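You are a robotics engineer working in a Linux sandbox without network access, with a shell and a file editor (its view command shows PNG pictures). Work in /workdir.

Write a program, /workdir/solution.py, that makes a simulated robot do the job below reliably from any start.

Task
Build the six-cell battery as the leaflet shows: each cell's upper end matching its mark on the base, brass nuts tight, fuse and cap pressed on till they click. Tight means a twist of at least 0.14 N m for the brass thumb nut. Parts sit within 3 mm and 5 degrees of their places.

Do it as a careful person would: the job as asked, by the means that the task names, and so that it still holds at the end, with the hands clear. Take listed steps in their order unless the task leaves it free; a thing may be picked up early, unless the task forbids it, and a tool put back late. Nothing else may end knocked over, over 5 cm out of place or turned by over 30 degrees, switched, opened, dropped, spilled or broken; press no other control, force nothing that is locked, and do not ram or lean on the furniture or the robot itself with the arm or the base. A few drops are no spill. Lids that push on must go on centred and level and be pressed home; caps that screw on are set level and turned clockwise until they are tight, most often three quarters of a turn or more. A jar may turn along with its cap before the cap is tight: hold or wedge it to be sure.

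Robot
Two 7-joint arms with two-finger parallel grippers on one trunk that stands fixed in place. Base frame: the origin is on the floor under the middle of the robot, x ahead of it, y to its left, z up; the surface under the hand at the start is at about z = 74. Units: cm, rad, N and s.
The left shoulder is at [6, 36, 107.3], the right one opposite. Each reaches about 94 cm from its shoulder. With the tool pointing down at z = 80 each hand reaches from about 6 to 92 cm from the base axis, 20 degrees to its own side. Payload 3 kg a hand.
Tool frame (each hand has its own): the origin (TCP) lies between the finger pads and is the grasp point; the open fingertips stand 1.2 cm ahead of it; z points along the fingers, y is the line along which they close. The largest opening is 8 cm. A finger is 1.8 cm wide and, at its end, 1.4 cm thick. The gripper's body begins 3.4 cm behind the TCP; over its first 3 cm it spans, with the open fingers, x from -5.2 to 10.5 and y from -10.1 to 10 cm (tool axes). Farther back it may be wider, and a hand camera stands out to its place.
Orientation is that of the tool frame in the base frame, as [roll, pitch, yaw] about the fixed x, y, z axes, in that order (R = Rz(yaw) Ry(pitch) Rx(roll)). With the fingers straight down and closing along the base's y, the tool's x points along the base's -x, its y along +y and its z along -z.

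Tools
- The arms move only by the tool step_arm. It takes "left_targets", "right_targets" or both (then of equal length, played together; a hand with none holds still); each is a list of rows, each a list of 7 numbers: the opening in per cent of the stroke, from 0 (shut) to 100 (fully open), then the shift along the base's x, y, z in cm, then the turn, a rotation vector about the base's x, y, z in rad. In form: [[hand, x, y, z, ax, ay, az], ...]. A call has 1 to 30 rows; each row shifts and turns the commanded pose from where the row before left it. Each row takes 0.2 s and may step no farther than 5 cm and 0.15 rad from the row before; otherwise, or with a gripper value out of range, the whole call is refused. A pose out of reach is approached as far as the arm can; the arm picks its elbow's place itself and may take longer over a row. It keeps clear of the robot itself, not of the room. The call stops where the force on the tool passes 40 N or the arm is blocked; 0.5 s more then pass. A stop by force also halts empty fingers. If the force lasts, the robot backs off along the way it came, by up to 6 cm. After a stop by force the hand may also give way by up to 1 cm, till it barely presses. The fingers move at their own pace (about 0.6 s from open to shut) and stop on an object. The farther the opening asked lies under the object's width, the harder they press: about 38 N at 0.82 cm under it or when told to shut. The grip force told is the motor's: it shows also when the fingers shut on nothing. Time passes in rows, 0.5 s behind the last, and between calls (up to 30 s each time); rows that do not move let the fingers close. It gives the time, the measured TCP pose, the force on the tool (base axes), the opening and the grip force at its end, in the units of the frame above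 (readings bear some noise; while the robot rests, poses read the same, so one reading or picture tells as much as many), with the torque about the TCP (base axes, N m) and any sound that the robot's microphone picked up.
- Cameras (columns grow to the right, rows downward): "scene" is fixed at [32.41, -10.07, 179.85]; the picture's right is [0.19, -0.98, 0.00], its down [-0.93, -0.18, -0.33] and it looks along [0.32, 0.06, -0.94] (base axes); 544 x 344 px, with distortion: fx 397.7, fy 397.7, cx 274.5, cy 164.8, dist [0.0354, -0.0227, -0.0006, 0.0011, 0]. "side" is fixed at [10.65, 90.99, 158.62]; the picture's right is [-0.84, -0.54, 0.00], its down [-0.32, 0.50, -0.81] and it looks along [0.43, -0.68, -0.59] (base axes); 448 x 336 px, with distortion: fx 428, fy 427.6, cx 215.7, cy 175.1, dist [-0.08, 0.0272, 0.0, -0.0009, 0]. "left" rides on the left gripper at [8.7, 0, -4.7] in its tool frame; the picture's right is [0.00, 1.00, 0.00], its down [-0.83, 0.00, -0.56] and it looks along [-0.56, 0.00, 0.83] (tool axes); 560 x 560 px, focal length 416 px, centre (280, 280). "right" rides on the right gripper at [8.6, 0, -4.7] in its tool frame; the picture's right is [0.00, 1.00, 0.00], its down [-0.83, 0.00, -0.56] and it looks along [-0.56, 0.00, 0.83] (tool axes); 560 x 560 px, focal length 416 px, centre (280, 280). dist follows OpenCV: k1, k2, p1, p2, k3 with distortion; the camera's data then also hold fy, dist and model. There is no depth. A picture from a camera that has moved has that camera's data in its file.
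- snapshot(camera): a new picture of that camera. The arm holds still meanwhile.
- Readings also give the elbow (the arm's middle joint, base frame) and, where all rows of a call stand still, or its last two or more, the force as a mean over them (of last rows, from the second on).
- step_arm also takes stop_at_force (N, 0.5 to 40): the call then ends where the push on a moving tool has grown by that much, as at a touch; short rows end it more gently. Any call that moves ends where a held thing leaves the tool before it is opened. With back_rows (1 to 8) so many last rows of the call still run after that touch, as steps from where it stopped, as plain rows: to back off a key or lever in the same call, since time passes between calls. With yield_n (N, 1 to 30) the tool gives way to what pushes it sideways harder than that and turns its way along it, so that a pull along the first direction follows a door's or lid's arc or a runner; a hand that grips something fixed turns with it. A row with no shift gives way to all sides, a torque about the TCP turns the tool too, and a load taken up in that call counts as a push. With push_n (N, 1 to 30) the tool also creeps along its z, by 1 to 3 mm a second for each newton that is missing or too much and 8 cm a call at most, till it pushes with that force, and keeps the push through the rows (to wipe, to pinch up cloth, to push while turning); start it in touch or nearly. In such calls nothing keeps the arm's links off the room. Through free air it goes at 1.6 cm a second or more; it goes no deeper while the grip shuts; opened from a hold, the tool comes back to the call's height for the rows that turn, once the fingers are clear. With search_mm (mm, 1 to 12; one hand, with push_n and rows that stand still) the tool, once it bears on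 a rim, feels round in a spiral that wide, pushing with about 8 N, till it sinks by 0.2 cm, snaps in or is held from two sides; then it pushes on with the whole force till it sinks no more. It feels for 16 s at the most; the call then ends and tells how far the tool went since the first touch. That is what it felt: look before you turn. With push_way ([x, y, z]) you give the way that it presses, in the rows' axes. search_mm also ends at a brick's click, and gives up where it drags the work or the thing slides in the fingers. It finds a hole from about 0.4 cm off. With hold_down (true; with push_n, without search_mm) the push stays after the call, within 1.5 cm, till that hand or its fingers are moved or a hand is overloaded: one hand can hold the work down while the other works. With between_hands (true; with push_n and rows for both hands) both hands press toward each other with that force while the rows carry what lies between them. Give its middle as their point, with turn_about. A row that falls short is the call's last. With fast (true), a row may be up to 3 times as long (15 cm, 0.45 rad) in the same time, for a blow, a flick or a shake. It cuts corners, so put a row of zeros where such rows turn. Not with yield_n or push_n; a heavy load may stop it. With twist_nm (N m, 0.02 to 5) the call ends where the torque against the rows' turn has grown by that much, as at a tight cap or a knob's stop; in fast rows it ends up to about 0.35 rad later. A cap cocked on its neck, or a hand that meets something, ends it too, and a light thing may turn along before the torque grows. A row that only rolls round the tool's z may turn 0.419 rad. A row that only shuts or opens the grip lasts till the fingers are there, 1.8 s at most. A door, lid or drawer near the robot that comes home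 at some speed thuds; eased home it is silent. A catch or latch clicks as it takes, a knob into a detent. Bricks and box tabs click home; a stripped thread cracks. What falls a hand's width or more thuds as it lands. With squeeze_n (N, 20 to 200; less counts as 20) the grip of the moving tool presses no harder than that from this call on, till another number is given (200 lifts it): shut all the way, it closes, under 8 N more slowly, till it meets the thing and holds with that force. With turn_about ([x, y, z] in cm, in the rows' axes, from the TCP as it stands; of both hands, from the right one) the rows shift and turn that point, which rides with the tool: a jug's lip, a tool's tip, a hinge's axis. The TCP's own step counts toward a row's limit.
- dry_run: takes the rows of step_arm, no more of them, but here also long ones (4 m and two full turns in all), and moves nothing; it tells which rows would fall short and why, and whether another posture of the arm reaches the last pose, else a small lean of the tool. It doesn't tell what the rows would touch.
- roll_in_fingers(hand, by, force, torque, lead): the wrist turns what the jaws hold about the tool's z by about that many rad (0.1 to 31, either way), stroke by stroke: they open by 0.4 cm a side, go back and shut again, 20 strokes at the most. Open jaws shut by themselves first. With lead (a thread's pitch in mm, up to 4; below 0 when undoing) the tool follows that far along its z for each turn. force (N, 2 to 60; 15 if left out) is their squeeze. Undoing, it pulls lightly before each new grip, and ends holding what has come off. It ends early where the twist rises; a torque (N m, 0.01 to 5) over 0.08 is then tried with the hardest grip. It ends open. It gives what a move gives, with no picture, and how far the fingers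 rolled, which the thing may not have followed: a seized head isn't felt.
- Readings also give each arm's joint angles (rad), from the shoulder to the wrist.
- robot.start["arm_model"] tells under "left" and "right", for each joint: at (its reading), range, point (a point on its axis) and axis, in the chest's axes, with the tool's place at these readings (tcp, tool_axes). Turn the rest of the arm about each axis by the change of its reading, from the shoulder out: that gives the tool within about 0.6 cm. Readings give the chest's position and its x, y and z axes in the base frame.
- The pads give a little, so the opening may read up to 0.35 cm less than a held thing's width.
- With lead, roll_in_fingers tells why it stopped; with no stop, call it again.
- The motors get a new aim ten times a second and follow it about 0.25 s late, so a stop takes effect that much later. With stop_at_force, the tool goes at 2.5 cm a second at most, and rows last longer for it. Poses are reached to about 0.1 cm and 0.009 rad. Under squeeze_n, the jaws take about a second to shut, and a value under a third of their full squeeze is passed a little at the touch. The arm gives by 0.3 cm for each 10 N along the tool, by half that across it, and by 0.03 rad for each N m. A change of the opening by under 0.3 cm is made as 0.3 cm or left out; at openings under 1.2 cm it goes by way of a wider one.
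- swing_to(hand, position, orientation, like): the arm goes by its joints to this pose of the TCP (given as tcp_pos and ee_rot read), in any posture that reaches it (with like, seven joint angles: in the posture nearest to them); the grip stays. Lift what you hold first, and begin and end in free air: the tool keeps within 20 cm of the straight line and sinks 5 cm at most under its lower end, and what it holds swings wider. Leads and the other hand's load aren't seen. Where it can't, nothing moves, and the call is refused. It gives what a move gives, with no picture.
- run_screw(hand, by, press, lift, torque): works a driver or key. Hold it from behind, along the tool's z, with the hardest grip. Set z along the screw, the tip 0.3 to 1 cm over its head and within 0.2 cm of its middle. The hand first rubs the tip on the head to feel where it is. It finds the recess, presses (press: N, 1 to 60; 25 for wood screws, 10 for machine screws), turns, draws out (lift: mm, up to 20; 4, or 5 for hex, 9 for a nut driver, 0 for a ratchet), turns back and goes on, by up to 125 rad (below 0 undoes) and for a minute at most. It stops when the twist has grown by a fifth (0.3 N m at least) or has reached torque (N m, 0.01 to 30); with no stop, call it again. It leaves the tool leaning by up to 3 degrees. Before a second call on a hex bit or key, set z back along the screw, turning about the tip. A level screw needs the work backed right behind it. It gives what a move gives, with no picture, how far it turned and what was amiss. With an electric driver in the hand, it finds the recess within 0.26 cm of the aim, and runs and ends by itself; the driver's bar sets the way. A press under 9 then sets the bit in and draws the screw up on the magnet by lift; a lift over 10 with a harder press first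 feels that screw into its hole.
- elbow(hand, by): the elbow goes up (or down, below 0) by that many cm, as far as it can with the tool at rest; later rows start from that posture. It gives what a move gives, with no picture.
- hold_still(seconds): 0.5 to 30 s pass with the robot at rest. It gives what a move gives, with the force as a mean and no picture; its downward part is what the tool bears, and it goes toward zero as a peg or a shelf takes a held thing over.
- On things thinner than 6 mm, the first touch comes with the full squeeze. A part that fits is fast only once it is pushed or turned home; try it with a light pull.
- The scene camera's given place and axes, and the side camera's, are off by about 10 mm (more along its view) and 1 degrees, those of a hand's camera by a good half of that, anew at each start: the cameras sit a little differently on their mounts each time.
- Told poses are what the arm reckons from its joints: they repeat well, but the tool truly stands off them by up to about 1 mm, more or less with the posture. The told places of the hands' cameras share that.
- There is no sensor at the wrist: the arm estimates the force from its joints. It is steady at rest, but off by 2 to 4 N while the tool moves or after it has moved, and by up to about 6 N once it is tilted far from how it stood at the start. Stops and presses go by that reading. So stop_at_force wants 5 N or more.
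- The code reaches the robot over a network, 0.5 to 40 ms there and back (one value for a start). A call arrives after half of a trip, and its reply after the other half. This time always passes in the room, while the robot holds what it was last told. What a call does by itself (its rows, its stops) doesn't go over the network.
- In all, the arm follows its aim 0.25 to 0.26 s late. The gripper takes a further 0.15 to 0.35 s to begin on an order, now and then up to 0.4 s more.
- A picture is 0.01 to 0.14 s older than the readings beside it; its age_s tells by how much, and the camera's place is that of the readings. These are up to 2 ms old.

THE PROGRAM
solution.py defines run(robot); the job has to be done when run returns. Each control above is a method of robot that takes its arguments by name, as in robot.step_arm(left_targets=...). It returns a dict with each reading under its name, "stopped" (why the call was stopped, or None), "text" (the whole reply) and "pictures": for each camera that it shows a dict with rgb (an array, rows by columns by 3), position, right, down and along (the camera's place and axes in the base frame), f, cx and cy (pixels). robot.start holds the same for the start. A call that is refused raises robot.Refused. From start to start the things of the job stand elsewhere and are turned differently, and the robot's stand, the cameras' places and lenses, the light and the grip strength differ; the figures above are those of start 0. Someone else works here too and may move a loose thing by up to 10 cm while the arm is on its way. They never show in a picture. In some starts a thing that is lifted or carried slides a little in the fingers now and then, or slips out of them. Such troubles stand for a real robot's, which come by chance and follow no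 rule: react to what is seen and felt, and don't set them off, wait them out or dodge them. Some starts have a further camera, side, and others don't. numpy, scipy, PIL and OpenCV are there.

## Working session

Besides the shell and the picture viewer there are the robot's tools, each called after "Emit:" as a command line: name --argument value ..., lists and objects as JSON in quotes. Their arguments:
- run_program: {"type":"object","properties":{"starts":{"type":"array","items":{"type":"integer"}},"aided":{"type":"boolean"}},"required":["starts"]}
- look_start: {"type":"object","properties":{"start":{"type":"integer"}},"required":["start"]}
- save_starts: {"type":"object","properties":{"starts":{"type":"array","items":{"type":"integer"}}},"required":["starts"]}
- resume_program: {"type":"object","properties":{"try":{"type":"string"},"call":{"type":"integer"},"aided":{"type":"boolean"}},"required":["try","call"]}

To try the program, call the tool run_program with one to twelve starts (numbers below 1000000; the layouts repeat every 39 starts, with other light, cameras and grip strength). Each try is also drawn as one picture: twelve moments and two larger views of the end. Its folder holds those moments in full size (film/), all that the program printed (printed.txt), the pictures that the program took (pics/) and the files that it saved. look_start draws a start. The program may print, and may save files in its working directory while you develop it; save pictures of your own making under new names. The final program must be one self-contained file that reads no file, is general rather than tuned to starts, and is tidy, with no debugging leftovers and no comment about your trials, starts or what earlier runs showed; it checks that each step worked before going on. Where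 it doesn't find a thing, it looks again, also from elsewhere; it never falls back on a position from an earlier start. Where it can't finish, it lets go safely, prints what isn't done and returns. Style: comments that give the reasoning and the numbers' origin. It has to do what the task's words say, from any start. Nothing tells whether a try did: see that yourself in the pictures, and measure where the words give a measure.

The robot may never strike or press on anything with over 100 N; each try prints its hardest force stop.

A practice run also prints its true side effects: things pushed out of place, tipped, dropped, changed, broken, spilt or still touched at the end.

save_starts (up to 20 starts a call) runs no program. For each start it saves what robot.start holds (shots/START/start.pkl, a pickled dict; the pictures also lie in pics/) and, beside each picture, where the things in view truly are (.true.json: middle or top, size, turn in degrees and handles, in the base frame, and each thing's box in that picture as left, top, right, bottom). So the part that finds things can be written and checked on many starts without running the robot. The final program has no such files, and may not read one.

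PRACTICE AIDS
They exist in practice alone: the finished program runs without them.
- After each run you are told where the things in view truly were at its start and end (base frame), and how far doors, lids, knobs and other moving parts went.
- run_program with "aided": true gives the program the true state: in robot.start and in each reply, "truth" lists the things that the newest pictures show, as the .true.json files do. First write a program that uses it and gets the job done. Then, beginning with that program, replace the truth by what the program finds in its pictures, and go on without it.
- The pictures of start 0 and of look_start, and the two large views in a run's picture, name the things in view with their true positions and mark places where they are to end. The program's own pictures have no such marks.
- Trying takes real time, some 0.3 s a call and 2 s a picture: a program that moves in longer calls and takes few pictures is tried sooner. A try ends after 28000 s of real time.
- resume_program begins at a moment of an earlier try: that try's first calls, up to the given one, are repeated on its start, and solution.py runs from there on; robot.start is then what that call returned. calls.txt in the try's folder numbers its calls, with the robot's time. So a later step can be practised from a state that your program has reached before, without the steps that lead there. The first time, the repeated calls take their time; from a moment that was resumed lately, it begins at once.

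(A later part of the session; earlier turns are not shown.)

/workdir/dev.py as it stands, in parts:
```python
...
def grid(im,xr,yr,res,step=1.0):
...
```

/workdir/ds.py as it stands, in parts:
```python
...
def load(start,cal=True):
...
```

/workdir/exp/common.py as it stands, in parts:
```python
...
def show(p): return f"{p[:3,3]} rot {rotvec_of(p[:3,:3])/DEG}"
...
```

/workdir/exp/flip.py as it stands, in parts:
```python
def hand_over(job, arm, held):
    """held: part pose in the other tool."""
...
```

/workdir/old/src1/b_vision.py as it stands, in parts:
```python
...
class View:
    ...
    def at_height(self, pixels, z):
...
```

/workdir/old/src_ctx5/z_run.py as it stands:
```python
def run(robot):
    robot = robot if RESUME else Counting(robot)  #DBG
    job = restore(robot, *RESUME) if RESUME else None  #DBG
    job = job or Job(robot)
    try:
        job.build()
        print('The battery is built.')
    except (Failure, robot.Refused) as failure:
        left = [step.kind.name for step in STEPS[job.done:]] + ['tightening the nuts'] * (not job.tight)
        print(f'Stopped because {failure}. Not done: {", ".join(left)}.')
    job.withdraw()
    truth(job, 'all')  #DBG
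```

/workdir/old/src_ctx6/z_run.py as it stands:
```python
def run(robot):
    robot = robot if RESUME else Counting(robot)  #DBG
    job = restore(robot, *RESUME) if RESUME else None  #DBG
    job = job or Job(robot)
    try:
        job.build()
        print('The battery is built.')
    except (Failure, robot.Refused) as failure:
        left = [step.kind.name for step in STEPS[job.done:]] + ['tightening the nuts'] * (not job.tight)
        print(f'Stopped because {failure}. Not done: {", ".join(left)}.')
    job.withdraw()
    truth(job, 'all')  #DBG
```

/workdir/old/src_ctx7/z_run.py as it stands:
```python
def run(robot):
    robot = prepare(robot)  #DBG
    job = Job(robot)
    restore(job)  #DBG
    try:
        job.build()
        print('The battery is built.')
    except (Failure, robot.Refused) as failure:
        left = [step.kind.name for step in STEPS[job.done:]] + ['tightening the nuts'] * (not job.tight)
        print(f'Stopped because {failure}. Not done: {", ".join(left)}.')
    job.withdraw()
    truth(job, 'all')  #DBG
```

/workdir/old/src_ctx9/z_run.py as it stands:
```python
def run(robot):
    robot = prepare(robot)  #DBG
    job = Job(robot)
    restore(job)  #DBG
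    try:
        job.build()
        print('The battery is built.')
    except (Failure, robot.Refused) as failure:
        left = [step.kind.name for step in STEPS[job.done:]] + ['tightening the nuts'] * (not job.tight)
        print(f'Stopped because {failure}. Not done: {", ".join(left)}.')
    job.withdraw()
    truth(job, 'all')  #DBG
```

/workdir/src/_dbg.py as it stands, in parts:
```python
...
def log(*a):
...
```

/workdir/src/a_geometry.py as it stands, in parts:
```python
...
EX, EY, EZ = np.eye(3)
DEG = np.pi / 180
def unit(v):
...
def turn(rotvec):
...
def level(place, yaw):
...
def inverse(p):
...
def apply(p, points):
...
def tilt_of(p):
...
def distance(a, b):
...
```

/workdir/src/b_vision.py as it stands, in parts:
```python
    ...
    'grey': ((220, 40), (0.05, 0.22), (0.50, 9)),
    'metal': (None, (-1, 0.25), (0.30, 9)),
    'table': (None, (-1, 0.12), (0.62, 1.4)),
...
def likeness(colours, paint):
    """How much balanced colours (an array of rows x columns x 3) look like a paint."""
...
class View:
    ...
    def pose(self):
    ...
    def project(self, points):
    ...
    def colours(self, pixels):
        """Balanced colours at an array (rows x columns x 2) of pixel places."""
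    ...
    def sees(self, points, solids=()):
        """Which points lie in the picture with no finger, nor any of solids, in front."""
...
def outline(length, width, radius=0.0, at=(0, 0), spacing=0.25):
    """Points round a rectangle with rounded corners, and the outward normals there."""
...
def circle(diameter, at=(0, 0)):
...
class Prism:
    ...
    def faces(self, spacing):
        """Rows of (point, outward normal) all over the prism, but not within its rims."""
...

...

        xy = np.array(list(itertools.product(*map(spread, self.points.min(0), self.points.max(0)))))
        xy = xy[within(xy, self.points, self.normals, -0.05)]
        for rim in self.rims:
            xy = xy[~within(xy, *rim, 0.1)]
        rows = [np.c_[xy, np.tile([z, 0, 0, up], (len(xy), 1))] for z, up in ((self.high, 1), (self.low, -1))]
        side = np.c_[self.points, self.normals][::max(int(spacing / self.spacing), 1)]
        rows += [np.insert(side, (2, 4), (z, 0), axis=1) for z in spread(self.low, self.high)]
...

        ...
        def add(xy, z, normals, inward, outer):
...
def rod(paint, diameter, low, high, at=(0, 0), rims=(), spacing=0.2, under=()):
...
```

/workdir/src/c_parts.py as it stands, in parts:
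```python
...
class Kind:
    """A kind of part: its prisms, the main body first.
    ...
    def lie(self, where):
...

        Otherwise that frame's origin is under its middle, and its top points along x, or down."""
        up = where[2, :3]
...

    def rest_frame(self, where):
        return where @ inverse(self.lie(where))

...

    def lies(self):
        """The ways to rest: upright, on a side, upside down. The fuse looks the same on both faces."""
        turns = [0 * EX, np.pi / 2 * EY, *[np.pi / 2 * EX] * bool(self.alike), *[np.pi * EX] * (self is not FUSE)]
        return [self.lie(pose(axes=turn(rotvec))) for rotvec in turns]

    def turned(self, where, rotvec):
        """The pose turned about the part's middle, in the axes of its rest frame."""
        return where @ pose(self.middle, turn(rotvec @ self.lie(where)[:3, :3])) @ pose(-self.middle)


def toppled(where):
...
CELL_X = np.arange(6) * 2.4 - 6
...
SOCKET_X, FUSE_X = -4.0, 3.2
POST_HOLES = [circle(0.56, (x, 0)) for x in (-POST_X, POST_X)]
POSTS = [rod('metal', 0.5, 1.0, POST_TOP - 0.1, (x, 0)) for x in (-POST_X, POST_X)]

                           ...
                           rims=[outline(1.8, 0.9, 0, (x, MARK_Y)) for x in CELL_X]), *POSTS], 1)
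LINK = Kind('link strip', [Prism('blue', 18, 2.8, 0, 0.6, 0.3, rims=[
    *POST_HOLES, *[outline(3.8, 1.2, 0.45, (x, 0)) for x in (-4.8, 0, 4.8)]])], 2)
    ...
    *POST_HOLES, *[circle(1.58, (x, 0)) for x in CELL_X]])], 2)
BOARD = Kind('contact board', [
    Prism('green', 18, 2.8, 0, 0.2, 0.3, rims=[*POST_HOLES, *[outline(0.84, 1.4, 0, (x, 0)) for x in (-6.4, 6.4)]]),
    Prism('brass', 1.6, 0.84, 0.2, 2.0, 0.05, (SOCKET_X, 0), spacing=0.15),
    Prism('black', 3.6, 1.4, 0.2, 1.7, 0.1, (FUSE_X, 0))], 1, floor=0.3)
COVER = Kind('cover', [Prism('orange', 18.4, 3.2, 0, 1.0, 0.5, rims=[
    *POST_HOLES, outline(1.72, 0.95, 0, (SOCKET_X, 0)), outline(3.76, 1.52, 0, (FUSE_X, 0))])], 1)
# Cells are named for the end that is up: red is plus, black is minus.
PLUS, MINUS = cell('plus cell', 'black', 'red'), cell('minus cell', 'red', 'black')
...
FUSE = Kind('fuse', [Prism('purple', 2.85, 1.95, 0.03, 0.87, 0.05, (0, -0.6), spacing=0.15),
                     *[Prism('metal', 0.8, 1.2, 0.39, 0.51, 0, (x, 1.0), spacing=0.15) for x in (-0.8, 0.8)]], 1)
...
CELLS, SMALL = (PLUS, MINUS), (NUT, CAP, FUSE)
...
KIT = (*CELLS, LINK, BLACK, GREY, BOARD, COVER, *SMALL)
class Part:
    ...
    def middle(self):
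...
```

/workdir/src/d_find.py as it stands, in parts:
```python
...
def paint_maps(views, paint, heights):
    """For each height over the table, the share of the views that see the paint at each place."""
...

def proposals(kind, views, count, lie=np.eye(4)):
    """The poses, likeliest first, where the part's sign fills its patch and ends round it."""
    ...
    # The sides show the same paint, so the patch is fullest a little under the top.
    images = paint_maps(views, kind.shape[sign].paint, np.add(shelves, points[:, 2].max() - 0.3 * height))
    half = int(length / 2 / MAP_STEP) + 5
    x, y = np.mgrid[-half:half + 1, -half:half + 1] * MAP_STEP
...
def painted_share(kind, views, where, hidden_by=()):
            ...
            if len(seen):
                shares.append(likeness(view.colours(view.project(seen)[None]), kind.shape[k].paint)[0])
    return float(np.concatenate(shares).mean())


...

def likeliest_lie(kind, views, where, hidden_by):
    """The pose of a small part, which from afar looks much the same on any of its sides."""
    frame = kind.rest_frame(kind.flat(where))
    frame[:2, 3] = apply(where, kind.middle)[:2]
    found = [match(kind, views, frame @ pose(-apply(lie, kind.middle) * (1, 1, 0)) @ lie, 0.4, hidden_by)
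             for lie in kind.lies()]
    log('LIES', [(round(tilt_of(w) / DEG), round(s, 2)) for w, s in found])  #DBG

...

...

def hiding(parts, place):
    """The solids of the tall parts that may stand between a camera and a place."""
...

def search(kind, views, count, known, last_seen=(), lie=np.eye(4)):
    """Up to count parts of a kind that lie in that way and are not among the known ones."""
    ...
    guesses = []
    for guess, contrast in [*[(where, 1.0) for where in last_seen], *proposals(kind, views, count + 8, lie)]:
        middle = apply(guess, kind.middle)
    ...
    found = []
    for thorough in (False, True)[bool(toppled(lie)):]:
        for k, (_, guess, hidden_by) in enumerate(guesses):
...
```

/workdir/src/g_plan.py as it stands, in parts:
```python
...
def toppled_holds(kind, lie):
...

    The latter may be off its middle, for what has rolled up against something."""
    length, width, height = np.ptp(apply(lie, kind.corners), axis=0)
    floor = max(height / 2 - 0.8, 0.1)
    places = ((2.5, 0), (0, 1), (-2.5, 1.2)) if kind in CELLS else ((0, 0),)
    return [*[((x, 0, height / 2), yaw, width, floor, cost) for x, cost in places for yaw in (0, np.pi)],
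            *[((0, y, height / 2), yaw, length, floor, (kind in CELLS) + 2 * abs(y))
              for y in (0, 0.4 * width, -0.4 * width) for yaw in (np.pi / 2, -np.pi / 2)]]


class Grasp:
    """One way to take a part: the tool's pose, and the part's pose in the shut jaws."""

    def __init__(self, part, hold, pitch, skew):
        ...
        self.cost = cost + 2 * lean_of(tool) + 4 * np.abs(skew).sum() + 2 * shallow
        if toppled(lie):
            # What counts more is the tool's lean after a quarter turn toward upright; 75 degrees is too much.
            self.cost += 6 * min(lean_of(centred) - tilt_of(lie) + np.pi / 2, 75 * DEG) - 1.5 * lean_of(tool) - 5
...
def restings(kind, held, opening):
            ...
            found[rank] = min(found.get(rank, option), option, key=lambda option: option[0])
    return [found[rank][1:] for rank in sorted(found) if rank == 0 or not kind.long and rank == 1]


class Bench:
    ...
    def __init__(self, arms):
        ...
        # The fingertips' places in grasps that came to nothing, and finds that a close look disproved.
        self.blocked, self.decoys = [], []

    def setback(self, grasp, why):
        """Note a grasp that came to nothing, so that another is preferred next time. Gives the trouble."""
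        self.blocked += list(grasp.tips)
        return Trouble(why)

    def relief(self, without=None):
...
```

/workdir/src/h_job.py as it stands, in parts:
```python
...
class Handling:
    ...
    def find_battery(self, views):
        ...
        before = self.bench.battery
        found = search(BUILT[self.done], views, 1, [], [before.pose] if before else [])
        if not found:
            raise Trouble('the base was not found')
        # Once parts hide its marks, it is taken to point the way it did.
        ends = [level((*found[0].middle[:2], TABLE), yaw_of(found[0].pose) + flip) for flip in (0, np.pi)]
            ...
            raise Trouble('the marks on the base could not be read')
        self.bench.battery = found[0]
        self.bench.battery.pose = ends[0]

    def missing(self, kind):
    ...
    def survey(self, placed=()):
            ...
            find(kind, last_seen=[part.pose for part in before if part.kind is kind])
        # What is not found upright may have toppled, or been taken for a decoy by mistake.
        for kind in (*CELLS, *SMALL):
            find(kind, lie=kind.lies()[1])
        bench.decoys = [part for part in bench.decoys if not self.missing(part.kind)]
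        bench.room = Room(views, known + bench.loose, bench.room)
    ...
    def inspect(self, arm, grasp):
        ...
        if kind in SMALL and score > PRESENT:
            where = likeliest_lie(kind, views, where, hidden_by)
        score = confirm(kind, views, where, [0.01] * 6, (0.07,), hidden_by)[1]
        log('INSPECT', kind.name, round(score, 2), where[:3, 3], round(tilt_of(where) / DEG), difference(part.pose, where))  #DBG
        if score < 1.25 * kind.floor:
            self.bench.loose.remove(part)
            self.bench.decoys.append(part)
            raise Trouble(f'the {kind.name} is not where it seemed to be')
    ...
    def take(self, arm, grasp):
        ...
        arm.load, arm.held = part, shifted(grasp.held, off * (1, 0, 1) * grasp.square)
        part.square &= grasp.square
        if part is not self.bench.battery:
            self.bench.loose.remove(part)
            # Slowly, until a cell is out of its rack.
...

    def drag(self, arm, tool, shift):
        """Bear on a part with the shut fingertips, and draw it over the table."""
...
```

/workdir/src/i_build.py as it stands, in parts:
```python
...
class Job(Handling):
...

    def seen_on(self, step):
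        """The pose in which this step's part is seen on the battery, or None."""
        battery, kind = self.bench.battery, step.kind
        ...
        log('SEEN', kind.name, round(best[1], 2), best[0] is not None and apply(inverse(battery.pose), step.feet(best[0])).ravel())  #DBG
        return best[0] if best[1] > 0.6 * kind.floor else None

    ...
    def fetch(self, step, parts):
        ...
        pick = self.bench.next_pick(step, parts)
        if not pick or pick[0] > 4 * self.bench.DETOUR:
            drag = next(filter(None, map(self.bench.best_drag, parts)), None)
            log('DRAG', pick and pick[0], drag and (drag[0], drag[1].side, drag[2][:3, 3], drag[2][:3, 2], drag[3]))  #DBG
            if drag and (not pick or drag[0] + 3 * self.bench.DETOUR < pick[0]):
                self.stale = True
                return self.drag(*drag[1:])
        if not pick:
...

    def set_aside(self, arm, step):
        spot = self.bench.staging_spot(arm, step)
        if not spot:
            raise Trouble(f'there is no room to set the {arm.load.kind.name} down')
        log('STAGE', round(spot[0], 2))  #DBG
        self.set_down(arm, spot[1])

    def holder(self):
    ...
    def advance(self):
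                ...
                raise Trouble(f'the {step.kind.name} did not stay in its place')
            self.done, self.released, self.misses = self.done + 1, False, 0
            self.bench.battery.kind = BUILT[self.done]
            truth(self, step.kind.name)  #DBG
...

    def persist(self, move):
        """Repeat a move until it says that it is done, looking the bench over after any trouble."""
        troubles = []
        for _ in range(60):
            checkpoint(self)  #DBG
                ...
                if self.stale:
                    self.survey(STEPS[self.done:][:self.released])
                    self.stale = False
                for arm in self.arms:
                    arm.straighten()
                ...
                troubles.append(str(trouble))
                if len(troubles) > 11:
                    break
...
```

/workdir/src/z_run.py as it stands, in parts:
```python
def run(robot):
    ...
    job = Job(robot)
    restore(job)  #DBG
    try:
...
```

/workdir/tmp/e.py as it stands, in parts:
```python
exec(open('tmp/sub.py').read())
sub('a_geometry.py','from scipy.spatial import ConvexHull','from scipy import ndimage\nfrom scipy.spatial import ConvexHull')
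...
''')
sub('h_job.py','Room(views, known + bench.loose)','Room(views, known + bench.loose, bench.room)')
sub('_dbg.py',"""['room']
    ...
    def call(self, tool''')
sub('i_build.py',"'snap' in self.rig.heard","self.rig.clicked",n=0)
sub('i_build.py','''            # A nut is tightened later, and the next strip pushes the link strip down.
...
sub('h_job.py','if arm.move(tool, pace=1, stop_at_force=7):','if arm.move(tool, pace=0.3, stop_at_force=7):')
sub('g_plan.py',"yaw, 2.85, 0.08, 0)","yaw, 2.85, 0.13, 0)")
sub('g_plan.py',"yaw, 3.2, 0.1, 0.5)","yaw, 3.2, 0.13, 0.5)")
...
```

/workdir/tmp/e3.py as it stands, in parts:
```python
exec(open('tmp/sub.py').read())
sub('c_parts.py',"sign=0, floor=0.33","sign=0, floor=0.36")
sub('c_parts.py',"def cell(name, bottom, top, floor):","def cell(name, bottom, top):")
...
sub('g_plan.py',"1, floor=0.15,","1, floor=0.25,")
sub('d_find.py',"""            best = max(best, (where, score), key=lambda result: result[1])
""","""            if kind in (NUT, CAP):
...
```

```bash
cd /workdir && cat > tmp/e1.py <<'EOF'
exec(open('tmp/sub.py').read())
# ---- A: grey paint in warm light
sub('b_vision.py', """    'metal': (None,""", """    'neutral': (None, (-1, 0.045), (0.50, 9)),
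    'metal': (None,""")
sub('d_find.py', """def proposals(kind, views, count, lie=np.eye(4)):""", """def proposals(kind, views, count, lie=np.eye(4), paint=None):""")
sub('d_find.py', """    images = paint_maps(views, kind.shape[sign].paint, np.add(shelves, points[:, 2].max() - 0.3 * height))
""", """    images = paint_maps(views, paint or kind.shape[sign].paint, np.add(shelves, points[:, 2].max() - 0.3 * height))
""")
sub('d_find.py', """                shares.append(likeness(view.colours(view.project(seen)[None]), kind.shape[k].paint)[0])
""", """                colours, paint = view.colours(view.project(seen)[None]), kind.shape[k].paint
                # Warm light cancels the grey's blue tinge; but the table is neutral too, so that counts less.
                neutral = 0.7 * likeness(colours, 'neutral') if paint == 'grey' else 0
                shares.append(np.maximum(likeness(colours, paint), neutral)[0])
""")
sub('d_find.py', """def search(kind, views, count, known, last_seen=(), lie=np.eye(4)):""", """def search(kind, views, count, known, last_seen=(), **how):""")
sub('d_find.py', """    \"\"\"Up to count parts of a kind that lie in that way and are not among the known ones.\"\"\"""", """    \"\"\"Up to count parts of a kind that are not among the known ones. how goes to proposals.\"\"\"""")
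sub('d_find.py', """*proposals(kind, views, count + 8, lie)]:""", """*proposals(kind, views, count + 8, **how)]:""")
sub('d_find.py', """    for thorough in (False, True)[bool(toppled(lie)):]:""", """    for thorough in (False, True)['lie' in how:]:""")
sub('h_job.py', """        # What is not found upright may have toppled, or been taken for a decoy by mistake.
        for kind in (*CELLS, *SMALL):
            find(kind, lie=kind.lies()[1])
""", """        # What is still missing may lie in warm light, have toppled, or been taken for a decoy by mistake.
        find(GREY, paint='neutral')
        for kind in KIT:
            for lie in kind.lies()[1:None if kind.long else 2]:
                find(kind, lie=lie)
""")
# ---- C: strips on edge or upside down
sub('b_vision.py', """        \"\"\"Rows of (point, outward normal) all over the prism, but not within its rims.\"\"\"""", """        \"\"\"Rows of (point, outward normal) all over the prism, but not within any rim.\"\"\"""")
sub('b_vision.py', """        xy = np.array(list(itertools.product(*map(spread, self.points.min(0), self.points.max(0)))))
        xy = xy[within(xy, self.points, self.normals, -0.05)]
        for rim in self.rims:
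            xy = xy[~within(xy, *rim, 0.1)]
        rows = [np.c_[xy, np.tile([z, 0, 0, up], (len(xy), 1))] for z, up in ((self.high, 1), (self.low, -1))]
""", """        grid = np.array(list(itertools.product(*map(spread, self.points.min(0), self.points.max(0)))))
        rows = []
        for z, up, rims in ((self.high, 1, self.rims), (self.low, -1, self.under)):
            xy = grid[within(grid, self.points, self.normals, -0.05)]
            for rim in rims:
                xy = xy[~within(xy, *rim, 0.1)]
            rows.append(np.c_[xy, np.tile([z, 0, 0, up], (len(xy), 1))])
""")
between('c_parts.py', """        Otherwise that frame's origin is under its middle""", """    def rest_frame""", '''        Otherwise a strip still runs along x; any other part's top points along x, or down."""
        up = where[2, :3]
        if not toppled(where):
            return np.eye(4)
        if self.long:
            return self.resting(turn(np.round(np.arctan2(up[1], up[2]) / np.pi * 2) * np.pi / 2 * EX))
        side = unit(up * (1, 1, 0))
        if self.alike:
            side = np.sign(side) * np.eye(3)[np.abs(side).argmax()]
        return self.resting(turn(np.pi * EX) if up[2] < -0.7 else np.array([EZ, np.cross(side, EZ), side]))

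    def resting(self, axes):
        """The pose with these axes that stands on the origin, with its middle over it."""
        return pose(-np.r_[axes[:2] @ self.middle, (self.corners @ axes[2]).min()], axes)

''')
between('c_parts.py', """    def lies(self):""", """    def turned(""", '''    def lies(self):
        """The ways to rest: upright, on a side, upside down. The fuse and the black holder have two like faces."""
        if self is BOARD:
            # On its side, it leans on its fuse block.
            return [self.resting(turn(roll * DEG * EX)) for roll in (0, 115, -115, 180)]
        turns = [0 * EX, *[np.pi / 2 * EY] * (not self.long), *[np.pi / 2 * EX] * bool(self.alike),
                 *[np.pi * EX] * (self not in (FUSE, BLACK))]
        return [self.lie(pose(axes=turn(rotvec))) for rotvec in turns]

''')
sub('c_parts.py', """POSTS = [rod(""", """POCKETS = [circle(2.17, (x, 0)) for x in CELL_X]
PADS = [outline(3.8, 1.2, 0.45, (x, 0)) for x in (-4.8, 0, 4.8)]
WINDOWS = [outline(1.72, 0.95, 0, (SOCKET_X, 0)), outline(3.76, 1.52, 0, (FUSE_X, 0))]
POSTS = [rod(""")
between('c_parts.py', """LINK = Kind(""", """BOARD = Kind(""", '''LINK = Kind('link strip', [Prism('blue', 18, 2.8, 0, 0.6, 0.3, rims=POST_HOLES + PADS, under=POST_HOLES)], 2)
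BLACK = Kind('black holder', [Prism('black', 18, 2.8, 0, 1.2, 0.3, rims=POST_HOLES + POCKETS,
                                    under=POST_HOLES + POCKETS)], 2)
GREY = Kind('grey holder', [Prism('grey', 18, 2.8, 0, 1.2, 0.3, under=POST_HOLES + POCKETS,
                                  rims=POST_HOLES + [circle(1.58, (x, 0)) for x in CELL_X])], 2)
''')
sub('c_parts.py', """    Prism('green', 18, 2.8, 0, 0.2, 0.3, rims=[*POST_HOLES, *[outline(0.84, 1.4, 0, (x, 0)) for x in (-6.4, 6.4)]]),
""", """    Prism('green', 18, 2.8, 0, 0.2, 0.3, under=POST_HOLES,
          rims=POST_HOLES + [outline(0.84, 1.4, 0, (x, 0)) for x in (-6.4, 6.4)]),
""")
between('c_parts.py', """COVER = Kind(""", """# Cells are named""", '''COVER = Kind('cover', [Prism('orange', 18.4, 3.2, 0, 1.0, 0.5, rims=POST_HOLES + WINDOWS,
                             under=POST_HOLES + WINDOWS)], 1)
# All that tells these two from their plain undersides: the link strip's pads, the cover's line of print.
TOP_MARKS = {LINK: PADS, COVER: [outline(3.4, 0.3, 0, (-0.9, 0), spacing=0.08)]}
''')
sub('d_find.py', """def likeliest_lie(kind, views, where, hidden_by):
    \"\"\"The pose of a small part, which from afar looks much the same on any of its sides.\"\"\"
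""", """def likeliest_lie(kind, views, where, hidden_by, *found):
    \"\"\"The pose of a part that from afar looks much the same on any of its sides; found are matches so far.\"\"\"
""")
sub('d_find.py', """    found = [match(kind, views, frame @ pose(-apply(lie, kind.middle) * (1, 1, 0)) @ lie, 0.4, hidden_by)
             for lie in kind.lies()]
""", """    found += tuple(match(kind, views, frame @ pose(-apply(lie, kind.middle) * (1, 1, 0)) @ lie, 0.4, hidden_by)
                   for lie in kind.lies())
""")
sub('d_find.py', """def hiding(parts, place):""", '''def right_way_up(kind, views, where, hidden_by):
    """The pose of a strip with a plain underside, turned over if its upper face says so."""
    points, normals = (np.vstack(column) for column in zip(*TOP_MARKS[kind]))
    upright = where[2, 2] > 0
    sides = [apply(where, np.insert(points + way * normals, 2, kind.shape[0].high * upright, axis=1))
             for way in (-0.14, 0.14)]
    changes = []
    for view in views:
        within, beyond = (np.log(view.colours(view.project(side)[None])[0] + 0.05) for side in sides)
        changes += list(np.abs(within - beyond).max(1)[view.sees(sides[0], hidden_by) & view.sees(sides[1], hidden_by)])
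    log('FACE', kind.name, upright, len(changes) / len(points), np.mean(np.array(changes) > 0.15))  #DBG
    # The colour changes by 15 per cent across more than half of the marks' outline, and nowhere on a plain face.
    if len(changes) > 0.3 * len(points) and (np.mean(np.array(changes) > 0.15) > 0.2) != upright:
        return kind.turned(where, np.pi * EX)
    return where


def hiding(parts, place):''')
sub('h_job.py', """            where = likeliest_lie(kind, views, where, hidden_by)
""", """            where = likeliest_lie(kind, views, where, hidden_by)
        if kind.long and kind in KIT and (score < 0.55 or toppled(where)):
            where = likeliest_lie(kind, views, where, hidden_by, (where, score))
        if kind in TOP_MARKS and abs(where[2, 2]) > 0.7:
            where = right_way_up(kind, views, where, hidden_by)
""")
sub('g_plan.py', """    The latter may be off its middle, for what has rolled up against something.\"\"\"
""", """    The latter may be off its middle, for what has rolled up against something.
    A strip is held toward one end, which leaves the other end for the other hand.\"\"\"
    if kind.long:
        holds = []
        for x in (-6.5, SOCKET_X) if kind is BOARD else (-6.5, -4, 4, 6.5):
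            section = apply(lie, kind.surface[np.abs(kind.surface[:, 0] - x) < 0.7])
            middle, (_, width, height) = (section.min(0) + section.max(0)) / 2, np.ptp(section, axis=0)
            floor = max(middle[2] - 0.6, min(middle[2] - 0.2, 0.4))
            holds += [(middle, yaw, width, floor, 0.1 * abs(x)) for yaw in (0, np.pi) if width > 0.5]
        return holds
""")
sub('g_plan.py', """        if toppled(lie):
            # What counts""", """        if toppled(lie) and not part.kind.long:
            # What counts""")
sub('g_plan.py', """if rank == 0 or not kind.long and rank == 1]
""", """if rank < 2 or kind.long]


def meeting(giver):
    \"\"\"(giver's tool pose, the other hand's grasp) for passing a strip on so that it is held from its top.

    The hands meet high over the table's middle, with the strip pointing away from the robot.\"\"\"
    kind, taker, options = giver.load.kind, giver.other, []
    for yaw, roll in itertools.product((0, np.pi), np.arange(8) * np.pi / 4):
        part = Part(kind, level((48, 0, 100), yaw) @ pose(axes=turn(roll * EX)) @ pose(-kind.middle))
        giving = part.pose @ inverse(giver.held)
        own = cKDTree(apply(giving, np.vstack([HAND, finger_points(giver.width + 1.3)])))
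        for hold in HOLDS[kind]:
            grasp = Grasp(Part(kind, pose(90 * EZ)), hold, 0, np.zeros(2))
            grasp.part, grasp.tool = part, part.pose @ inverse(grasp.held)
            hands = (giver, giving), (taker, grasp.tool)
            # Each hand points toward the other one's side, and stays 1.5 cm from it.
            if (all(arm.sign * tool[1, 2] < -0.3 and arm.might_reach(tool) for arm, tool in hands)
                    and own.query(apply(grasp.tool, np.vstack([HAND, finger_points(grasp.width + 2)])))[0].min() > 1.5):
                near = max(8 - distance(giving[:3, 3], grasp.tool[:3, 3]), 0)
                options.append((hold[-1] + near + sum(lean_of(tool) ** 2 + 0.2 * tool[0, 0] for _, tool in hands),
                                giving, grasp))
    return next((option[1:] for option in sorted(options, key=lambda option: option[0])[:6]
                 if giver.reaches(option[1]) and taker.reaches(option[2].tool)), None)
""")
sub('h_job.py', """    def drag(self, arm, tool, shift):""", '''    def hand_over(self, giver, giving, grasp):
        """Pass the part to the other hand, and bring that one upright."""
        taker, part = giver.other, giver.load
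        giver.move(at_height(giver.aim, max(giver.aim[2, 3], 100)), giving)
        # The part may have slid on the way.
        self.measure_load(giver)
        tool = giver.pose @ giver.held @ inverse(grasp.held)
        before = tool @ pose((0, 0, -9))
        taker.opening = grasp.width + 2
        taker.move(before)
        if taker.move(tool, pace=0.6, stop_at_force=7) and abs(taker.grip(0, squeeze_n=200) - grasp.width) < 0.5:
            taker.load, taker.held, giver.load = part, grasp.held, None
        # Whichever hand is empty now makes way.
        empty, full = (giver, taker) if taker.load else (taker, giver)
        empty.grip(min(empty.width + 1.3, STROKE))
        empty.move(empty.aim @ pose((0, 0, -9)), pace=1.5)
        empty.move(empty.home)
        empty.swing(empty.home)
        full.move(pose(full.aim[:3, 3], tool_axes(yaw_and_lean(full.aim[:3, :3])[0])))
        self.measure_load(full)
        log('HANDED', full.side, full is taker)  #DBG

    def drag(self, arm, tool, shift):''')
sub('i_build.py', """    def set_aside(self, arm, step):
""", """    def set_aside(self, arm, step):
        \"\"\"Set the part in the hand down. A strip that was not taken from its top changes hands first.\"\"\"
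        way = arm.load.kind.long and arm.held[2, 2] > -0.3 and meeting(arm)
        if way:
            self.hand_over(arm, *way)
            arm = self.holder()
""")
# ---- B: a part that slipped into its place
sub('h_job.py', """        found = search(BUILT[self.done], views, 1, [], [before.pose] if before else [])
        if not found:
            raise Trouble('the base was not found')
""", """        # The next part may be on already.
        for kind in BUILT[self.done:self.done + 2]:
            found = search(kind, views, 1, [], [before.pose] if before else [])
            if found:
                break
        else:
            raise Trouble('the base was not found')
""")
sub('h_job.py', """        self.bench.battery = found[0]
        self.bench.battery.pose = ends[0]
""", """        self.bench.battery = Part(BUILT[self.done], ends[0])
        self.bench.battery.score = found[0].score  #DBG
""")
sub('i_build.py', """    def seen_on(self, step):
        \"\"\"The pose in which this step's part is seen on the battery, or None.\"\"\"""", """    def seen_on(self, step, proof=0.6):
        \"\"\"The pose in which this step's part is seen on the battery, or None. proof scales the score asked for.\"\"\"""")
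sub('i_build.py', """best[1] > 0.6 * kind.floor else None""", """best[1] > proof * kind.floor else None""")
sub('i_build.py', """            self.done, self.released, self.misses = self.done + 1, False, 0
""", """            self.done, self.released, self.misses, self.rig.heard = self.done + 1, False, 0, ''
""")
sub('i_build.py', """    def persist(self, move):""", '''    def look_over(self):
        """Survey the bench. The next part may have slipped out of the fingers right into its place."""
        step, bench = STEPS[self.done], self.bench
        self.survey([step] * self.released)
        place = apply(step.place(bench.battery.pose, step.seat), step.kind.middle)
        there = [part for part in bench.loose if part.kind is step.kind and distance(part.middle, place) < 1]
        if (there or self.missing(step.kind)) and not (self.released or self.holder()):
            self.released = self.seen_on(step, 1.5) is not None
            bench.loose = [part for part in bench.loose if not (self.released and part in there)]
        self.stale = False

    def persist(self, move):''')
sub('i_build.py', """                    self.survey(STEPS[self.done:][:self.released])
                    self.stale = False
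""", """                    self.look_over()
""")
# ---- D: drag after three setbacks, more patience
sub('g_plan.py', """        self.blocked, self.decoys = [], []
""", """        self.blocked, self.decoys = [], []
        self.setbacks = 0
""")
sub('g_plan.py', """        self.blocked += list(grasp.tips)
""", """        self.blocked += list(grasp.tips)
        self.setbacks += 1
""")
sub('h_job.py', """        part.square &= grasp.square
""", """        part.square &= grasp.square
        self.bench.setbacks = 0
""")
sub('i_build.py', """        if not pick or pick[0] > 4 * self.bench.DETOUR:
""", """        # After three grasps in a row have failed, the part must lie against something that the maps don't show.
        cost = pick[0] if pick and self.bench.setbacks < 3 else np.inf
        if cost > 4 * self.bench.DETOUR:
""")
sub('i_build.py', """            if drag and (not pick or drag[0] + 3 * self.bench.DETOUR < pick[0]):
                self.stale = True
""", """            if drag and drag[0] + 3 * self.bench.DETOUR < cost:
                self.stale, self.bench.setbacks = True, 0
""")
sub('i_build.py', "for _ in range(60):", "for _ in range(100):")
sub('i_build.py', "if len(troubles) > 11:", "if len(troubles) == 20:")
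EOF
python3 tmp/e1.py && python3 build.py --limit=4200 && cat tplan.py | head -30
```

```text
2473 lines
from ds import *
import time
class FakeRobot:
    class Refused(Exception): pass
    def dry_run(self,**k): return {'text':'every row is in reach'}
def fake_arms():
    out=[]
    for side in ('left','right'):
        a=Arm.__new__(Arm); a.side=side; a.sign=1 if side=='left' else -1; a.shoulder=np.array([6,36*a.sign,107.3]); a.opening=8
        a.aim=a.home=pose((40,50*a.sign,110),DOWN); a.rig=type('R',(),{'robot':FakeRobot()}); a.load=None; out.append(a)
    out[1].other,out[0].other=out
    return out
def room_of(s):
    f=f'/workdir/tmp/room{s}.pkl'
    if not os.path.exists(f):
        S,C=load(s); pickle.dump(Room(S['left']+S['right'],parts_of(s)).__dict__,open(f,'wb'))
    r=Room.__new__(Room); r.__dict__=pickle.load(open(f,'rb')); return r
if __name__=='__main__':
  arms=fake_arms()
  for s in [int(a) for a in sys.argv[1:]] or starts():
    P=parts_of(s); R=room_of(s); t0=time.time(); o=[]
    for p in P:
        rel=Relief(R,[q for q in P if q is not p]); k=picks(arms,p,rel); tag=''
        if not k: k=picks(arms,p,rel,True); tag='s'
        if not k:
            rel=Relief(R,P[:1]); k=picks(arms,p,rel) or picks(arms,p,rel,True); tag='B'
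        o.append(f"{p.kind.name[:4]} "+(f"{k[0][0]:.1f}{tag}" if k else f"NONE{p.middle[:2]}"))
    print(s,' '.join(o),f'{time.time()-t0:.0f}s',flush=True)
```

```bash
cd /workdir && export PYTHONPATH=$PYTHONPATH:/workdir; grep -n "STATE\|FOUND" runs/044_start132/log.txt | cut -c1-420; tail -3 runs/044_start132/calls.txt; cat > tmp/h2.py <<'EOF'
from tlying2 import *
for kind in (LINK,GREY,COVER,BOARD):
  for lie in kind.lies()[1:]:
    p=Part(kind,level((55,5,74),0.4)@lie)
    G=sorted(grasps(p,False)+grasps(p,True),key=lambda g:g.cost)
    arms=fake_arms(); a=arms[0]
    for g in G[:1]+[g for g in G if abs(g.held[2,0])>0.3][:1]:
        a.load,a.held=p,g.held; a.rig.readings={'left_width':g.width}
        t=time.time(); m=meeting(a)
        print(kind.name,round(tilt_of(lie)/DEG),'n',len(G),'cost',round(g.cost,1),'w',round(g.width,1),'bite',round(g.bite,2),inverse(g.held)[:3,3],round(g.held[2,2],2),'|',m and (m[0][:3,3],m[0][:3,2],m[0][0,0].round(1),m[1].tool[:3,3],m[1].tool[:3,2],m[1].tool[0,0].round(1),m[1].width),round(time.time()-t,1), [round(tilt_of(l)/DEG) for l,_ in restings(kind,g.held,g.opening)])
EOF
python3 tmp/h2.py
```

```text
82:  69.0 FOUND base[61.8 11.8 74.6]t0s0.82 plus [ 68.7 -26.2  77.6]t0s0.68 plus [ 69.6 -20.5  77.6]t0s0.64 plus [44.6  6.8 77.4]t0s0.54 minus[75.7  0.8 78.2]t0s0.52 minus[70.9 -9.8 78.2]t0s0.52 minus[70.7 -4.6 78.1]t0s0.47 link [60.3 32.2 75.8]t2s0.90 black[72.3 32.  76.1]t1s0.91 grey [34.9 26.1 74.6]t0s0.82 conta[78.3 31.9 75.6]t0s0.75 cover[66.3 32.1 76. ]t1s0.94 nut[46.6 -7.  74.8]t1s0.74 nut[78.8 11.4 74.8]t2s0.
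292: 222.9 FOUND base[61.8 11.7 74.6]t0s0.79 plus [ 69.5 -20.5  77.6]t0s0.67 plus [ 68.7 -26.2  77.6]t0s0.66 plus [44.5  6.8 77.4]t0s0.56 minus[75.6  0.8 78.2]t0s0.51 minus[70.9 -9.8 78.2]t0s0.50 minus[70.7 -4.6 78.2]t0s0.47 link [40.  10.1 74.4]t176s0.91 black[ 48.1 -24.   74.7]t179s0.91 grey [42.1 -9.8 74.7]t180s0.54 conta[78.3 31.9 75.6]t1s0.76 cover[50.2  2.1 74.6]t180s0.86 nut[46.6 -7.  74.8]t1s0.71 nut[78.8 11.
293: 222.9 STATE 280 0
276 338.5 s snapshot
277 339.2 s step_arm
278 343.3 s swing_to
link strip 90 n 728 cost 0.4 w 0.6 bite 2.0 [-4.068  0.6    0.3  ] -0.0 | (array([ 43.932,   0.424, 100.424]), array([ 0.   , -0.707, -0.707]), np.float64(-1.0), array([ 52.   ,  -0.707, 100.707]), array([ 0.   ,  0.707, -0.707]), np.float64(1.0), 2.8) 0.1 [90]
link strip 90 n 728 cost 1.2 w 0.6 bite 2.0 [-4.432  0.856  0.3  ] -0.0 | (array([ 43.568,   0.605, 100.605]), array([ 0.391, -0.651, -0.651]), np.float64(-0.9), array([ 52.   ,  -0.707, 100.707]), array([ 0.   ,  0.707, -0.707]), np.float64(1.0), 2.8) 0.1 [90]
link strip 180 n 104 cost 0.4 w 2.8 bite 0.5 [-4.068  0.    -0.7  ] 1.0 | (array([ 43.932,   1.   , 100.   ]), array([ 0., -1., -0.]), np.float64(-1.0), array([ 52.,  -1., 100.]), array([ 0.,  1., -0.]), np.float64(1.0), 2.8) 0.2 [180]
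link strip 180 n 104 cost 1.2 w 2.8 bite 0.5 [-4.602  0.    -0.956] 0.92 | (array([ 52.602,   1.256, 100.   ]), array([-0.391, -0.921, -0.   ]), np.float64(0.9), array([ 44.,  -1., 100.]), array([0., 1., 0.]), np.float64(-1.0), 2.8) 0.2 [180]
grey holder 90 n 728 cost 0.4 w 1.2 bite 2.0 [-4.068  0.6    0.6  ] -0.0 | (array([ 43.932,   0.424, 100.424]), array([ 0.   , -0.707, -0.707]), np.float64(-1.0), array([ 52.   ,  -0.707, 100.707]), array([ 0.   ,  0.707, -0.707]), np.float64(1.0), 2.8) 0.1 [90]
grey holder 90 n 728 cost 1.2 w 1.2 bite 2.0 [-4.432  0.856  0.6  ] -0.0 | (array([ 43.568,   0.605, 100.605]), array([ 0.391, -0.651, -0.651]), np.float64(-0.9), array([ 52.   ,  -0.707, 100.707]), array([ 0.   ,  0.707, -0.707]), np.float64(1.0), 2.8) 0.1 [90]
grey holder 180 n 312 cost 0.4 w 2.8 bite 0.8 [-4.068  0.    -0.4  ] 1.0 | (array([ 43.932,   1.   , 100.   ]), array([ 0., -1., -0.]), np.float64(-1.0), array([ 52.,  -1., 100.]), array([ 0.,  1., -0.]), np.float64(1.0), 2.8) 0.2 [180]
grey holder 180 n 312 cost 1.2 w 2.8 bite 0.8 [-4.602  0.    -0.656] 0.92 | (array([ 52.602,   1.256, 100.   ]), array([-0.391, -0.921, -0.   ]), np.float64(0.9), array([ 44.,  -1., 100.]), array([0., 1., 0.]), np.float64(-1.0), 2.8) 0.2 [180]
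cover 90 n 728 cost 0.4 w 1.0 bite 2.2 [-3.978  0.6    0.5  ] -0.0 | (array([ 44.022,   0.424, 100.424]), array([ 0.   , -0.707, -0.707]), np.float64(-1.0), array([ 52.   ,  -0.707, 100.707]), array([ 0.   ,  0.707, -0.707]), np.float64(1.0), 3.2) 0.1 [90]
cover 90 n 728 cost 1.2 w 1.0 bite 2.2 [-4.342  0.856  0.5  ] -0.0 | (array([ 43.658,   0.605, 100.605]), array([ 0.391, -0.651, -0.651]), np.float64(-0.9), array([ 52.   ,  -0.707, 100.707]), array([ 0.   ,  0.707, -0.707]), np.float64(1.0), 3.2) 0.1 [90]
cover 180 n 312 cost 0.4 w 3.2 bite 0.7 [-3.978  0.    -0.5  ] 1.0 | (array([ 44.022,   1.   , 100.   ]), array([ 0., -1., -0.]), np.float64(-1.0), array([ 52.,  -1., 100.]), array([ 0.,  1., -0.]), np.float64(1.0), 3.2) 0.2 [180]
cover 180 n 312 cost 1.2 w 3.2 bite 0.7 [-4.512  0.    -0.756] 0.92 | (array([ 52.512,   1.256, 100.   ]), array([-0.391, -0.921, -0.   ]), np.float64(0.9), array([ 44.,  -1., 100.]), array([0., 1., 0.]), np.float64(-1.0), 3.2) 0.2 [180]
contact board 115 n 114 cost 2.2 w 2.0 bite 1.83 [-4.     0.775  1.   ] -0.0 | None 0.0 [90]
contact board 115 n 114 cost 2.8 w 2.0 bite 1.77 [-4.452  1.066  1.   ] -0.0 | (array([ 43.548,   0.117, 101.39 ]), array([ 0.391, -0.651, -0.651]), np.float64(-0.9), array([ 51.2  ,  -1.131, 101.131]), array([ 0.   ,  0.707, -0.707]), np.float64(1.0), 1.4) 0.0 [90]
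contact board 115 n 114 cost 2.2 w 2.0 bite 1.83 [-4.    -0.775  1.   ] -0.0 | None 0.0 [90]
contact board 115 n 114 cost 2.8 w 2.0 bite 1.77 [-4.452 -1.066  1.   ] -0.0 | (array([ 52.452,   0.117, 101.39 ]), array([-0.391, -0.651, -0.651]), np.float64(0.9), array([ 44.8  ,  -1.131, 101.131]), array([ 0.   ,  0.707, -0.707]), np.float64(-1.0), 1.4) 0.0 [90]
contact board 180 n 364 cost 0.4 w 2.8 bite 1.6 [-4.  -0.   0.4] 1.0 | (array([ 44. ,  -0.3, 100. ]), array([ 0., -1., -0.]), np.float64(-1.0), array([ 51.2,  -1.6, 100. ]), array([ 0.,  1., -0.]), np.float64(-1.0), 1.4) 0.1 [180]
contact board 180 n 364 cost 1.2 w 2.8 bite 1.6 [-4.363 -0.     0.144] 0.92 | (array([ 43.637,  -0.044, 100.   ]), array([ 0.391, -0.921, -0.   ]), np.float64(-0.9), array([ 51.2,  -1.6, 100. ]), array([ 0.,  1., -0.]), np.float64(-1.0), 1.4) 0.1 [180]
```

```bash
cd /workdir && sed 's/    restore(job)  #DBG/    restore(job)\n    job.bench.loose, job.stale = [], True/' src/z_run.py > exp/forget.py && python3 build.py exp/forget.py --resume=044:280 --quick --limit=4200; head -3 runs/044_start132/calls.txt; grep -c . runs/044_start132/calls.txt
```

```text
/workdir/runs/044_start132 280
2474 lines
1 1.3 s step_arm
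2 3.0 s swing_to
3 3.7 s step_arm
278
```

```bash
cd /workdir && grep -n "STATE" runs/043_start127/log.txt | tail -3; tail -2 runs/043_start127/calls.txt;  grep -c DRY runs/044_start132/log.txt; cat sm; cat ls_
```

```text
1248:1249.3 STATE 937 14
1260:1252.9 STATE 945 14
1282:1265.6 STATE 959 14
964 1114.7 s swing_to
965 1114.7 s snapshot
0
#!/usr/bin/env python3
# one-line-per-step summary of runs
import sys,glob,re
for d in sorted(glob.glob('/workdir/runs/'+sys.argv[1]+'*')):
    out=[]; 
    for l in open(d+'/log.txt'):
        w=l.split()
        if len(w)<2: continue
        if w[1]=='PUT' and 'None' not in l: out.append(w[3][:2]+('' if '(0, 0)' in l else "'"))
        elif w[1]=='IN' and out and out[-1][:2] in('nu','fu','ca'): out[-1]+=w[2]+('*' if w[3]=='True' else '')
        elif w[1]=='TROUBLE': out.append('['+' '.join(w[2:]).replace('the ','')[:34]+']')
        elif w[1]=='DOWN' and w[2]!='TO': out.append('v'+w[2][:2])
        elif w[1]=='PRESSED': out.append('P'+w[2]+('*' if w[4]=='True' else ''))
    print(d[-2:] if d[-3]=='t' else d.split('start')[-1],w[0],' '.join(out))
#!/bin/bash
/workdir/lg $1 | grep -vE "^ *[0-9.]+     ('|picture|\+|swing)" | cut -c1-${2:-170}
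```

Emit:
resume_program --try "044_start132" --call 278 --aided true

```text
start 132: the program ran to its end; ended at 1212 s after 830 calls; force stops 0; side effects: none; picture: runs/045_start132/film.png
truly, at the start (base frame, cm): battery base middle [61.8, 11.8, 79.4], turned -18.0 degrees; link strip middle [60.3, 32.2, 75.7], turned -91.0 degrees; black cell holder middle [72.3, 32.1, 76.0], turned -91.0 degrees; grey cell holder middle [34.9, 26.1, 74.6], turned 91.0 degrees; contact board middle [78.3, 32.0, 76.4], turned -91.0 degrees; battery cover middle [66.3, 32.2, 75.9], turned -91.0 degrees; lithium cell middle [69.5, -20.4, 77.5], turned -159.0 degrees; lithium cell middle [70.6, -4.5, 78.1], turned -88.0 degrees; lithium cell middle [68.6, -26.1, 77.5], turned 117.0 degrees; lithium cell middle [75.6, 0.9, 78.1], turned -88.0 degrees; lithium cell middle [44.5, 6.8, 77.5], turned 106.0 degrees; lithium cell middle [70.8, -9.7, 78.1], turned -88.0 degrees; brass thumb nut middle [78.8, 11.5, 74.6], turned -57.0 degrees; brass thumb nut middle [46.6, -6.9, 74.6], turned 5.0 degrees; purple fuse middle [44.9, 26.6, 74.4], turned 111.0 degrees; red socket cap middle [59.3, -17.0, 75.1], turned 94.0 degrees
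truly, at the end (base frame, cm): battery base middle [61.8, 11.8, 79.4], turned -18.0 degrees; link strip middle [61.7, 11.8, 75.3], turned -18.0 degrees; black cell holder middle [61.8, 11.8, 76.2], turned 162.0 degrees; grey cell holder middle [61.8, 11.8, 82.2], turned 162.0 degrees; contact board middle [61.7, 11.8, 83.8], turned -18.0 degrees; battery cover middle [61.7, 11.8, 83.5], turned -18.0 degrees; lithium cell middle [60.6, 12.2, 79.1], turned -57.0 degrees; lithium cell middle [58.3, 12.9, 79.1], turned -31.0 degrees; lithium cell middle [65.2, 10.7, 79.1], turned -141.0 degrees; lithium cell middle [67.5, 10.0, 79.1], turned -31.0 degrees; lithium cell middle [56.0, 13.6, 79.1], turned 162.0 degrees; lithium cell middle [62.9, 11.5, 79.1], turned 14.0 degrees; brass thumb nut middle [54.0, 14.4, 85.0], turned 98.0 degrees; brass thumb nut middle [69.6, 9.3, 85.0], turned -122.0 degrees; purple fuse middle [64.8, 10.8, 84.9], turned 162.0 degrees; red socket cap middle [57.9, 13.1, 85.1], turned 161.0 degrees
The battery is built.
```

```bash
cd /workdir && ./sm 045; grep -E "FOUND|LIES|FACE|INSPECT (link|grey|cover|black)|HANDED|HELD (link|grey|cover)|TROUBLE|TRUTH.*cover|DRY" runs/045_start132/log.txt | cut -c1-330
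```

```text
132 676.2 vli li bl pl mi pl mi pl mi vgr gr co co' co' vco co nu10.54 vnu nu10.51 fu11.0 P20* vca ca10.65 ca'10.34 P20*
   1.4 FOUND base[61.8 11.7 74.6]t0s0.79 plus [ 69.5 -20.5  77.6]t0s0.67 plus [ 68.7 -26.2  77.6]t0s0.66 plus [44.5  6.8 77.4]t0s0.56 minus[75.6  0.8 78.2]t0s0.51 minus[70.9 -9.8 78.2]t0s0.50 minus[70.7 -4.6 78.2]t0s0.47 link [40.  10.1 74.4]t176s0.91 black[ 48.1 -24.   74.7]t179s0.91 grey [42.1 -9.8 74.7]t180s0.54 conta[78.3 31
  46.9 FOUND base[61.8 11.7 74.6]t0s0.81 plus [ 68.7 -26.2  77.6]t0s0.69 plus [ 69.5 -20.4  77.6]t0s0.66 plus [44.5  6.7 77.5]t0s0.45 minus[70.6 -4.6 78.2]t0s0.55 minus[70.8 -9.8 78.3]t0s0.55 minus[75.6  0.8 78.3]t0s0.48 link [40.1 10.1 74.3]t1s0.56 black[ 48.1 -24.   74.6]t1s0.86 grey [42.1 -9.8 74.6]t0s0.54 conta[78.3 31.9 75.
  54.0 FACE link strip True 2.0 0.039473684210526314
  54.0 INSPECT link strip 0.89 [40.025 10.112 74.577] 178 [ 0.003  0.03   0.549  3.114 -0.002 -0.003]
  59.5 HELD link strip 0.95 1 [0.169 0.012 0.082 0.007 0.004 0.001]
  63.2 HELD link strip 0.96 1 [ 0.013  0.004  0.014  0.007  0.001 -0.001]
  72.4 HELD link strip 0.69 1 [ 0.074  0.049 -0.05   0.001  0.002  0.008]
  72.4 HANDED left True
  75.4 HELD link strip 0.68 1 [-0.004  0.001  0.009  0.004 -0.001 -0.   ]
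  78.5 FACE link strip True 2.0 1.0
  78.5 INSPECT link strip 0.89 [40.093 14.529 74.041] 3 [-0.38   0.014  0.041  0.048 -0.003  0.003]
  81.9 HELD link strip 0.94 1 [ 0.071  0.016 -0.037 -0.007 -0.004  0.002]
  85.7 HELD link strip 0.94 1 [-0.004  0.     0.002 -0.005  0.    -0.   ]
  86.9 HELD link strip 0.94 1 [ 0.005  0.    -0.002 -0.005  0.     0.   ]
  91.2 HELD link strip 0.93 1 [ 0.003 -0.003  0.001 -0.006  0.    -0.001]
  98.8 INSPECT black holder 0.83 [ 48.09  -23.93   73.984] 1 [-0.002  0.081 -0.063 -0.006  0.004 -0.002]
 284.7 LIES [(1, np.float64(0.49)), (1, np.float64(0.49)), (71, np.float64(0.17)), (180, np.float64(0.9))]
 284.7 INSPECT grey holder 0.9 [42.161 -9.898 75.266] 180 [-0.106 -0.031  1.247  3.133  0.003  0.004]
 290.4 HELD grey holder 0.8 1 [-0.028  0.014  0.043  0.006 -0.002 -0.002]
 294.7 HELD grey holder 0.67 1 [-0.001  0.005  0.017 -0.001 -0.002  0.001]
 308.7 HELD grey holder 0.93 1 [-0.163  0.019  0.067  0.002  0.009  0.   ]
 308.7 HANDED right True
 312.8 HELD grey holder 0.81 1 [-0.01  -0.001  0.016 -0.002  0.005 -0.002]
 318.2 INSPECT grey holder 0.86 [39.933 12.066 74.024] 0 [-0.145 -0.107  0.024  0.006 -0.003  0.001]
 322.1 HELD grey holder 0.9 1 [ 0.032  0.022  0.021 -0.    -0.01  -0.   ]
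 328.1 HELD grey holder 0.92 1 [-0.032 -0.005  0.008 -0.007  0.005  0.   ]
 329.7 HELD grey holder 0.93 1 [ 0.003  0.001 -0.001 -0.002 -0.     0.   ]
 337.5 HELD grey holder 0.93 1 [-0.003 -0.001  0.001 -0.001  0.     0.   ]
 400.4 FACE cover True 2.0 0.0
 400.4 INSPECT cover 0.95 [50.171  1.965 75.017] 179 [-0.04  -0.077  0.916 -3.113 -0.002  0.003]
 404.1 HELD cover 0.99 1 [ 0.005  0.03   0.05   0.01   0.004 -0.003]
 407.3 HELD cover 0.99 1 [-0.004  0.002  0.01   0.005  0.    -0.001]
 419.1 HELD cover 0.96 1 [-0.131  0.003 -0.074  0.005 -0.004 -0.001]
 419.1 HANDED left True
 423.1 HELD cover 0.95 1 [ 0.011  0.008  0.02   0.003 -0.006  0.   ]
 427.0 FACE cover True 2.0 0.7111111111111111
 427.0 INSPECT cover 0.91 [41.547  6.331 74.027] 2 [-0.006 -0.631  0.027  0.032 -0.001 -0.012]
 431.7 HELD cover 0.96 1 [ 0.022  0.009 -0.059 -0.008  0.001 -0.003]
 438.3 HELD cover 0.98 1 [-0.01  -0.003  0.012 -0.007 -0.001 -0.   ]
 439.8 HELD cover 0.98 1 [-0.003  0.001 -0.002 -0.004  0.     0.   ]
 445.6 HELD cover 0.96 1 [-0.001 -0.    -0.002 -0.002  0.001  0.   ]
 455.6 TRUTH base[61.8, 11.8, 79.4]y-18t0 cover[61.7, 11.8, 83.5]y-18t0
 459.6 LIES [(2, np.float64(0.75)), (131, np.float64(0.5)), (176, np.float64(0.64))]
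 502.7 LIES [(1, np.float64(0.76)), (93, np.float64(0.57)), (178, np.float64(0.69))]
 519.2 LIES [(2, np.float64(0.73)), (96, np.float64(0.42)), (178, np.float64(0.58))]
 557.1 LIES [(1, np.float64(0.72)), (118, 0.1), (86, np.float64(0.16))]
 610.9 LIES [(20, np.float64(0.79)), (55, np.float64(0.47)), (90, np.float64(0.25)), (160, np.float64(0.63))]
 625.2 LIES [(1, np.float64(0.96)), (94, np.float64(0.4)), (85, np.float64(0.71)), (179, np.float64(0.76))]
 676.2 TRUTH base[61.8, 11.8, 79.4]y-18t0 link strip[61.7, 11.8, 75.3]y-18t0 black cell holder[61.8, 11.8, 76.2]y162t180 grey cell holder[61.8, 11.8, 82.2]y162t0 contact board[61.7, 11.8, 83.8]y-18t0 cover[61.7, 11.8, 83.5]y-18t0 cell[60.6, 12.2, 79.1]y-57t0 cell[58.3, 12.9, 79.1]y-31t180 cell[65.2, 10.7, 79.1]y-141t0 cell[67.5,
```

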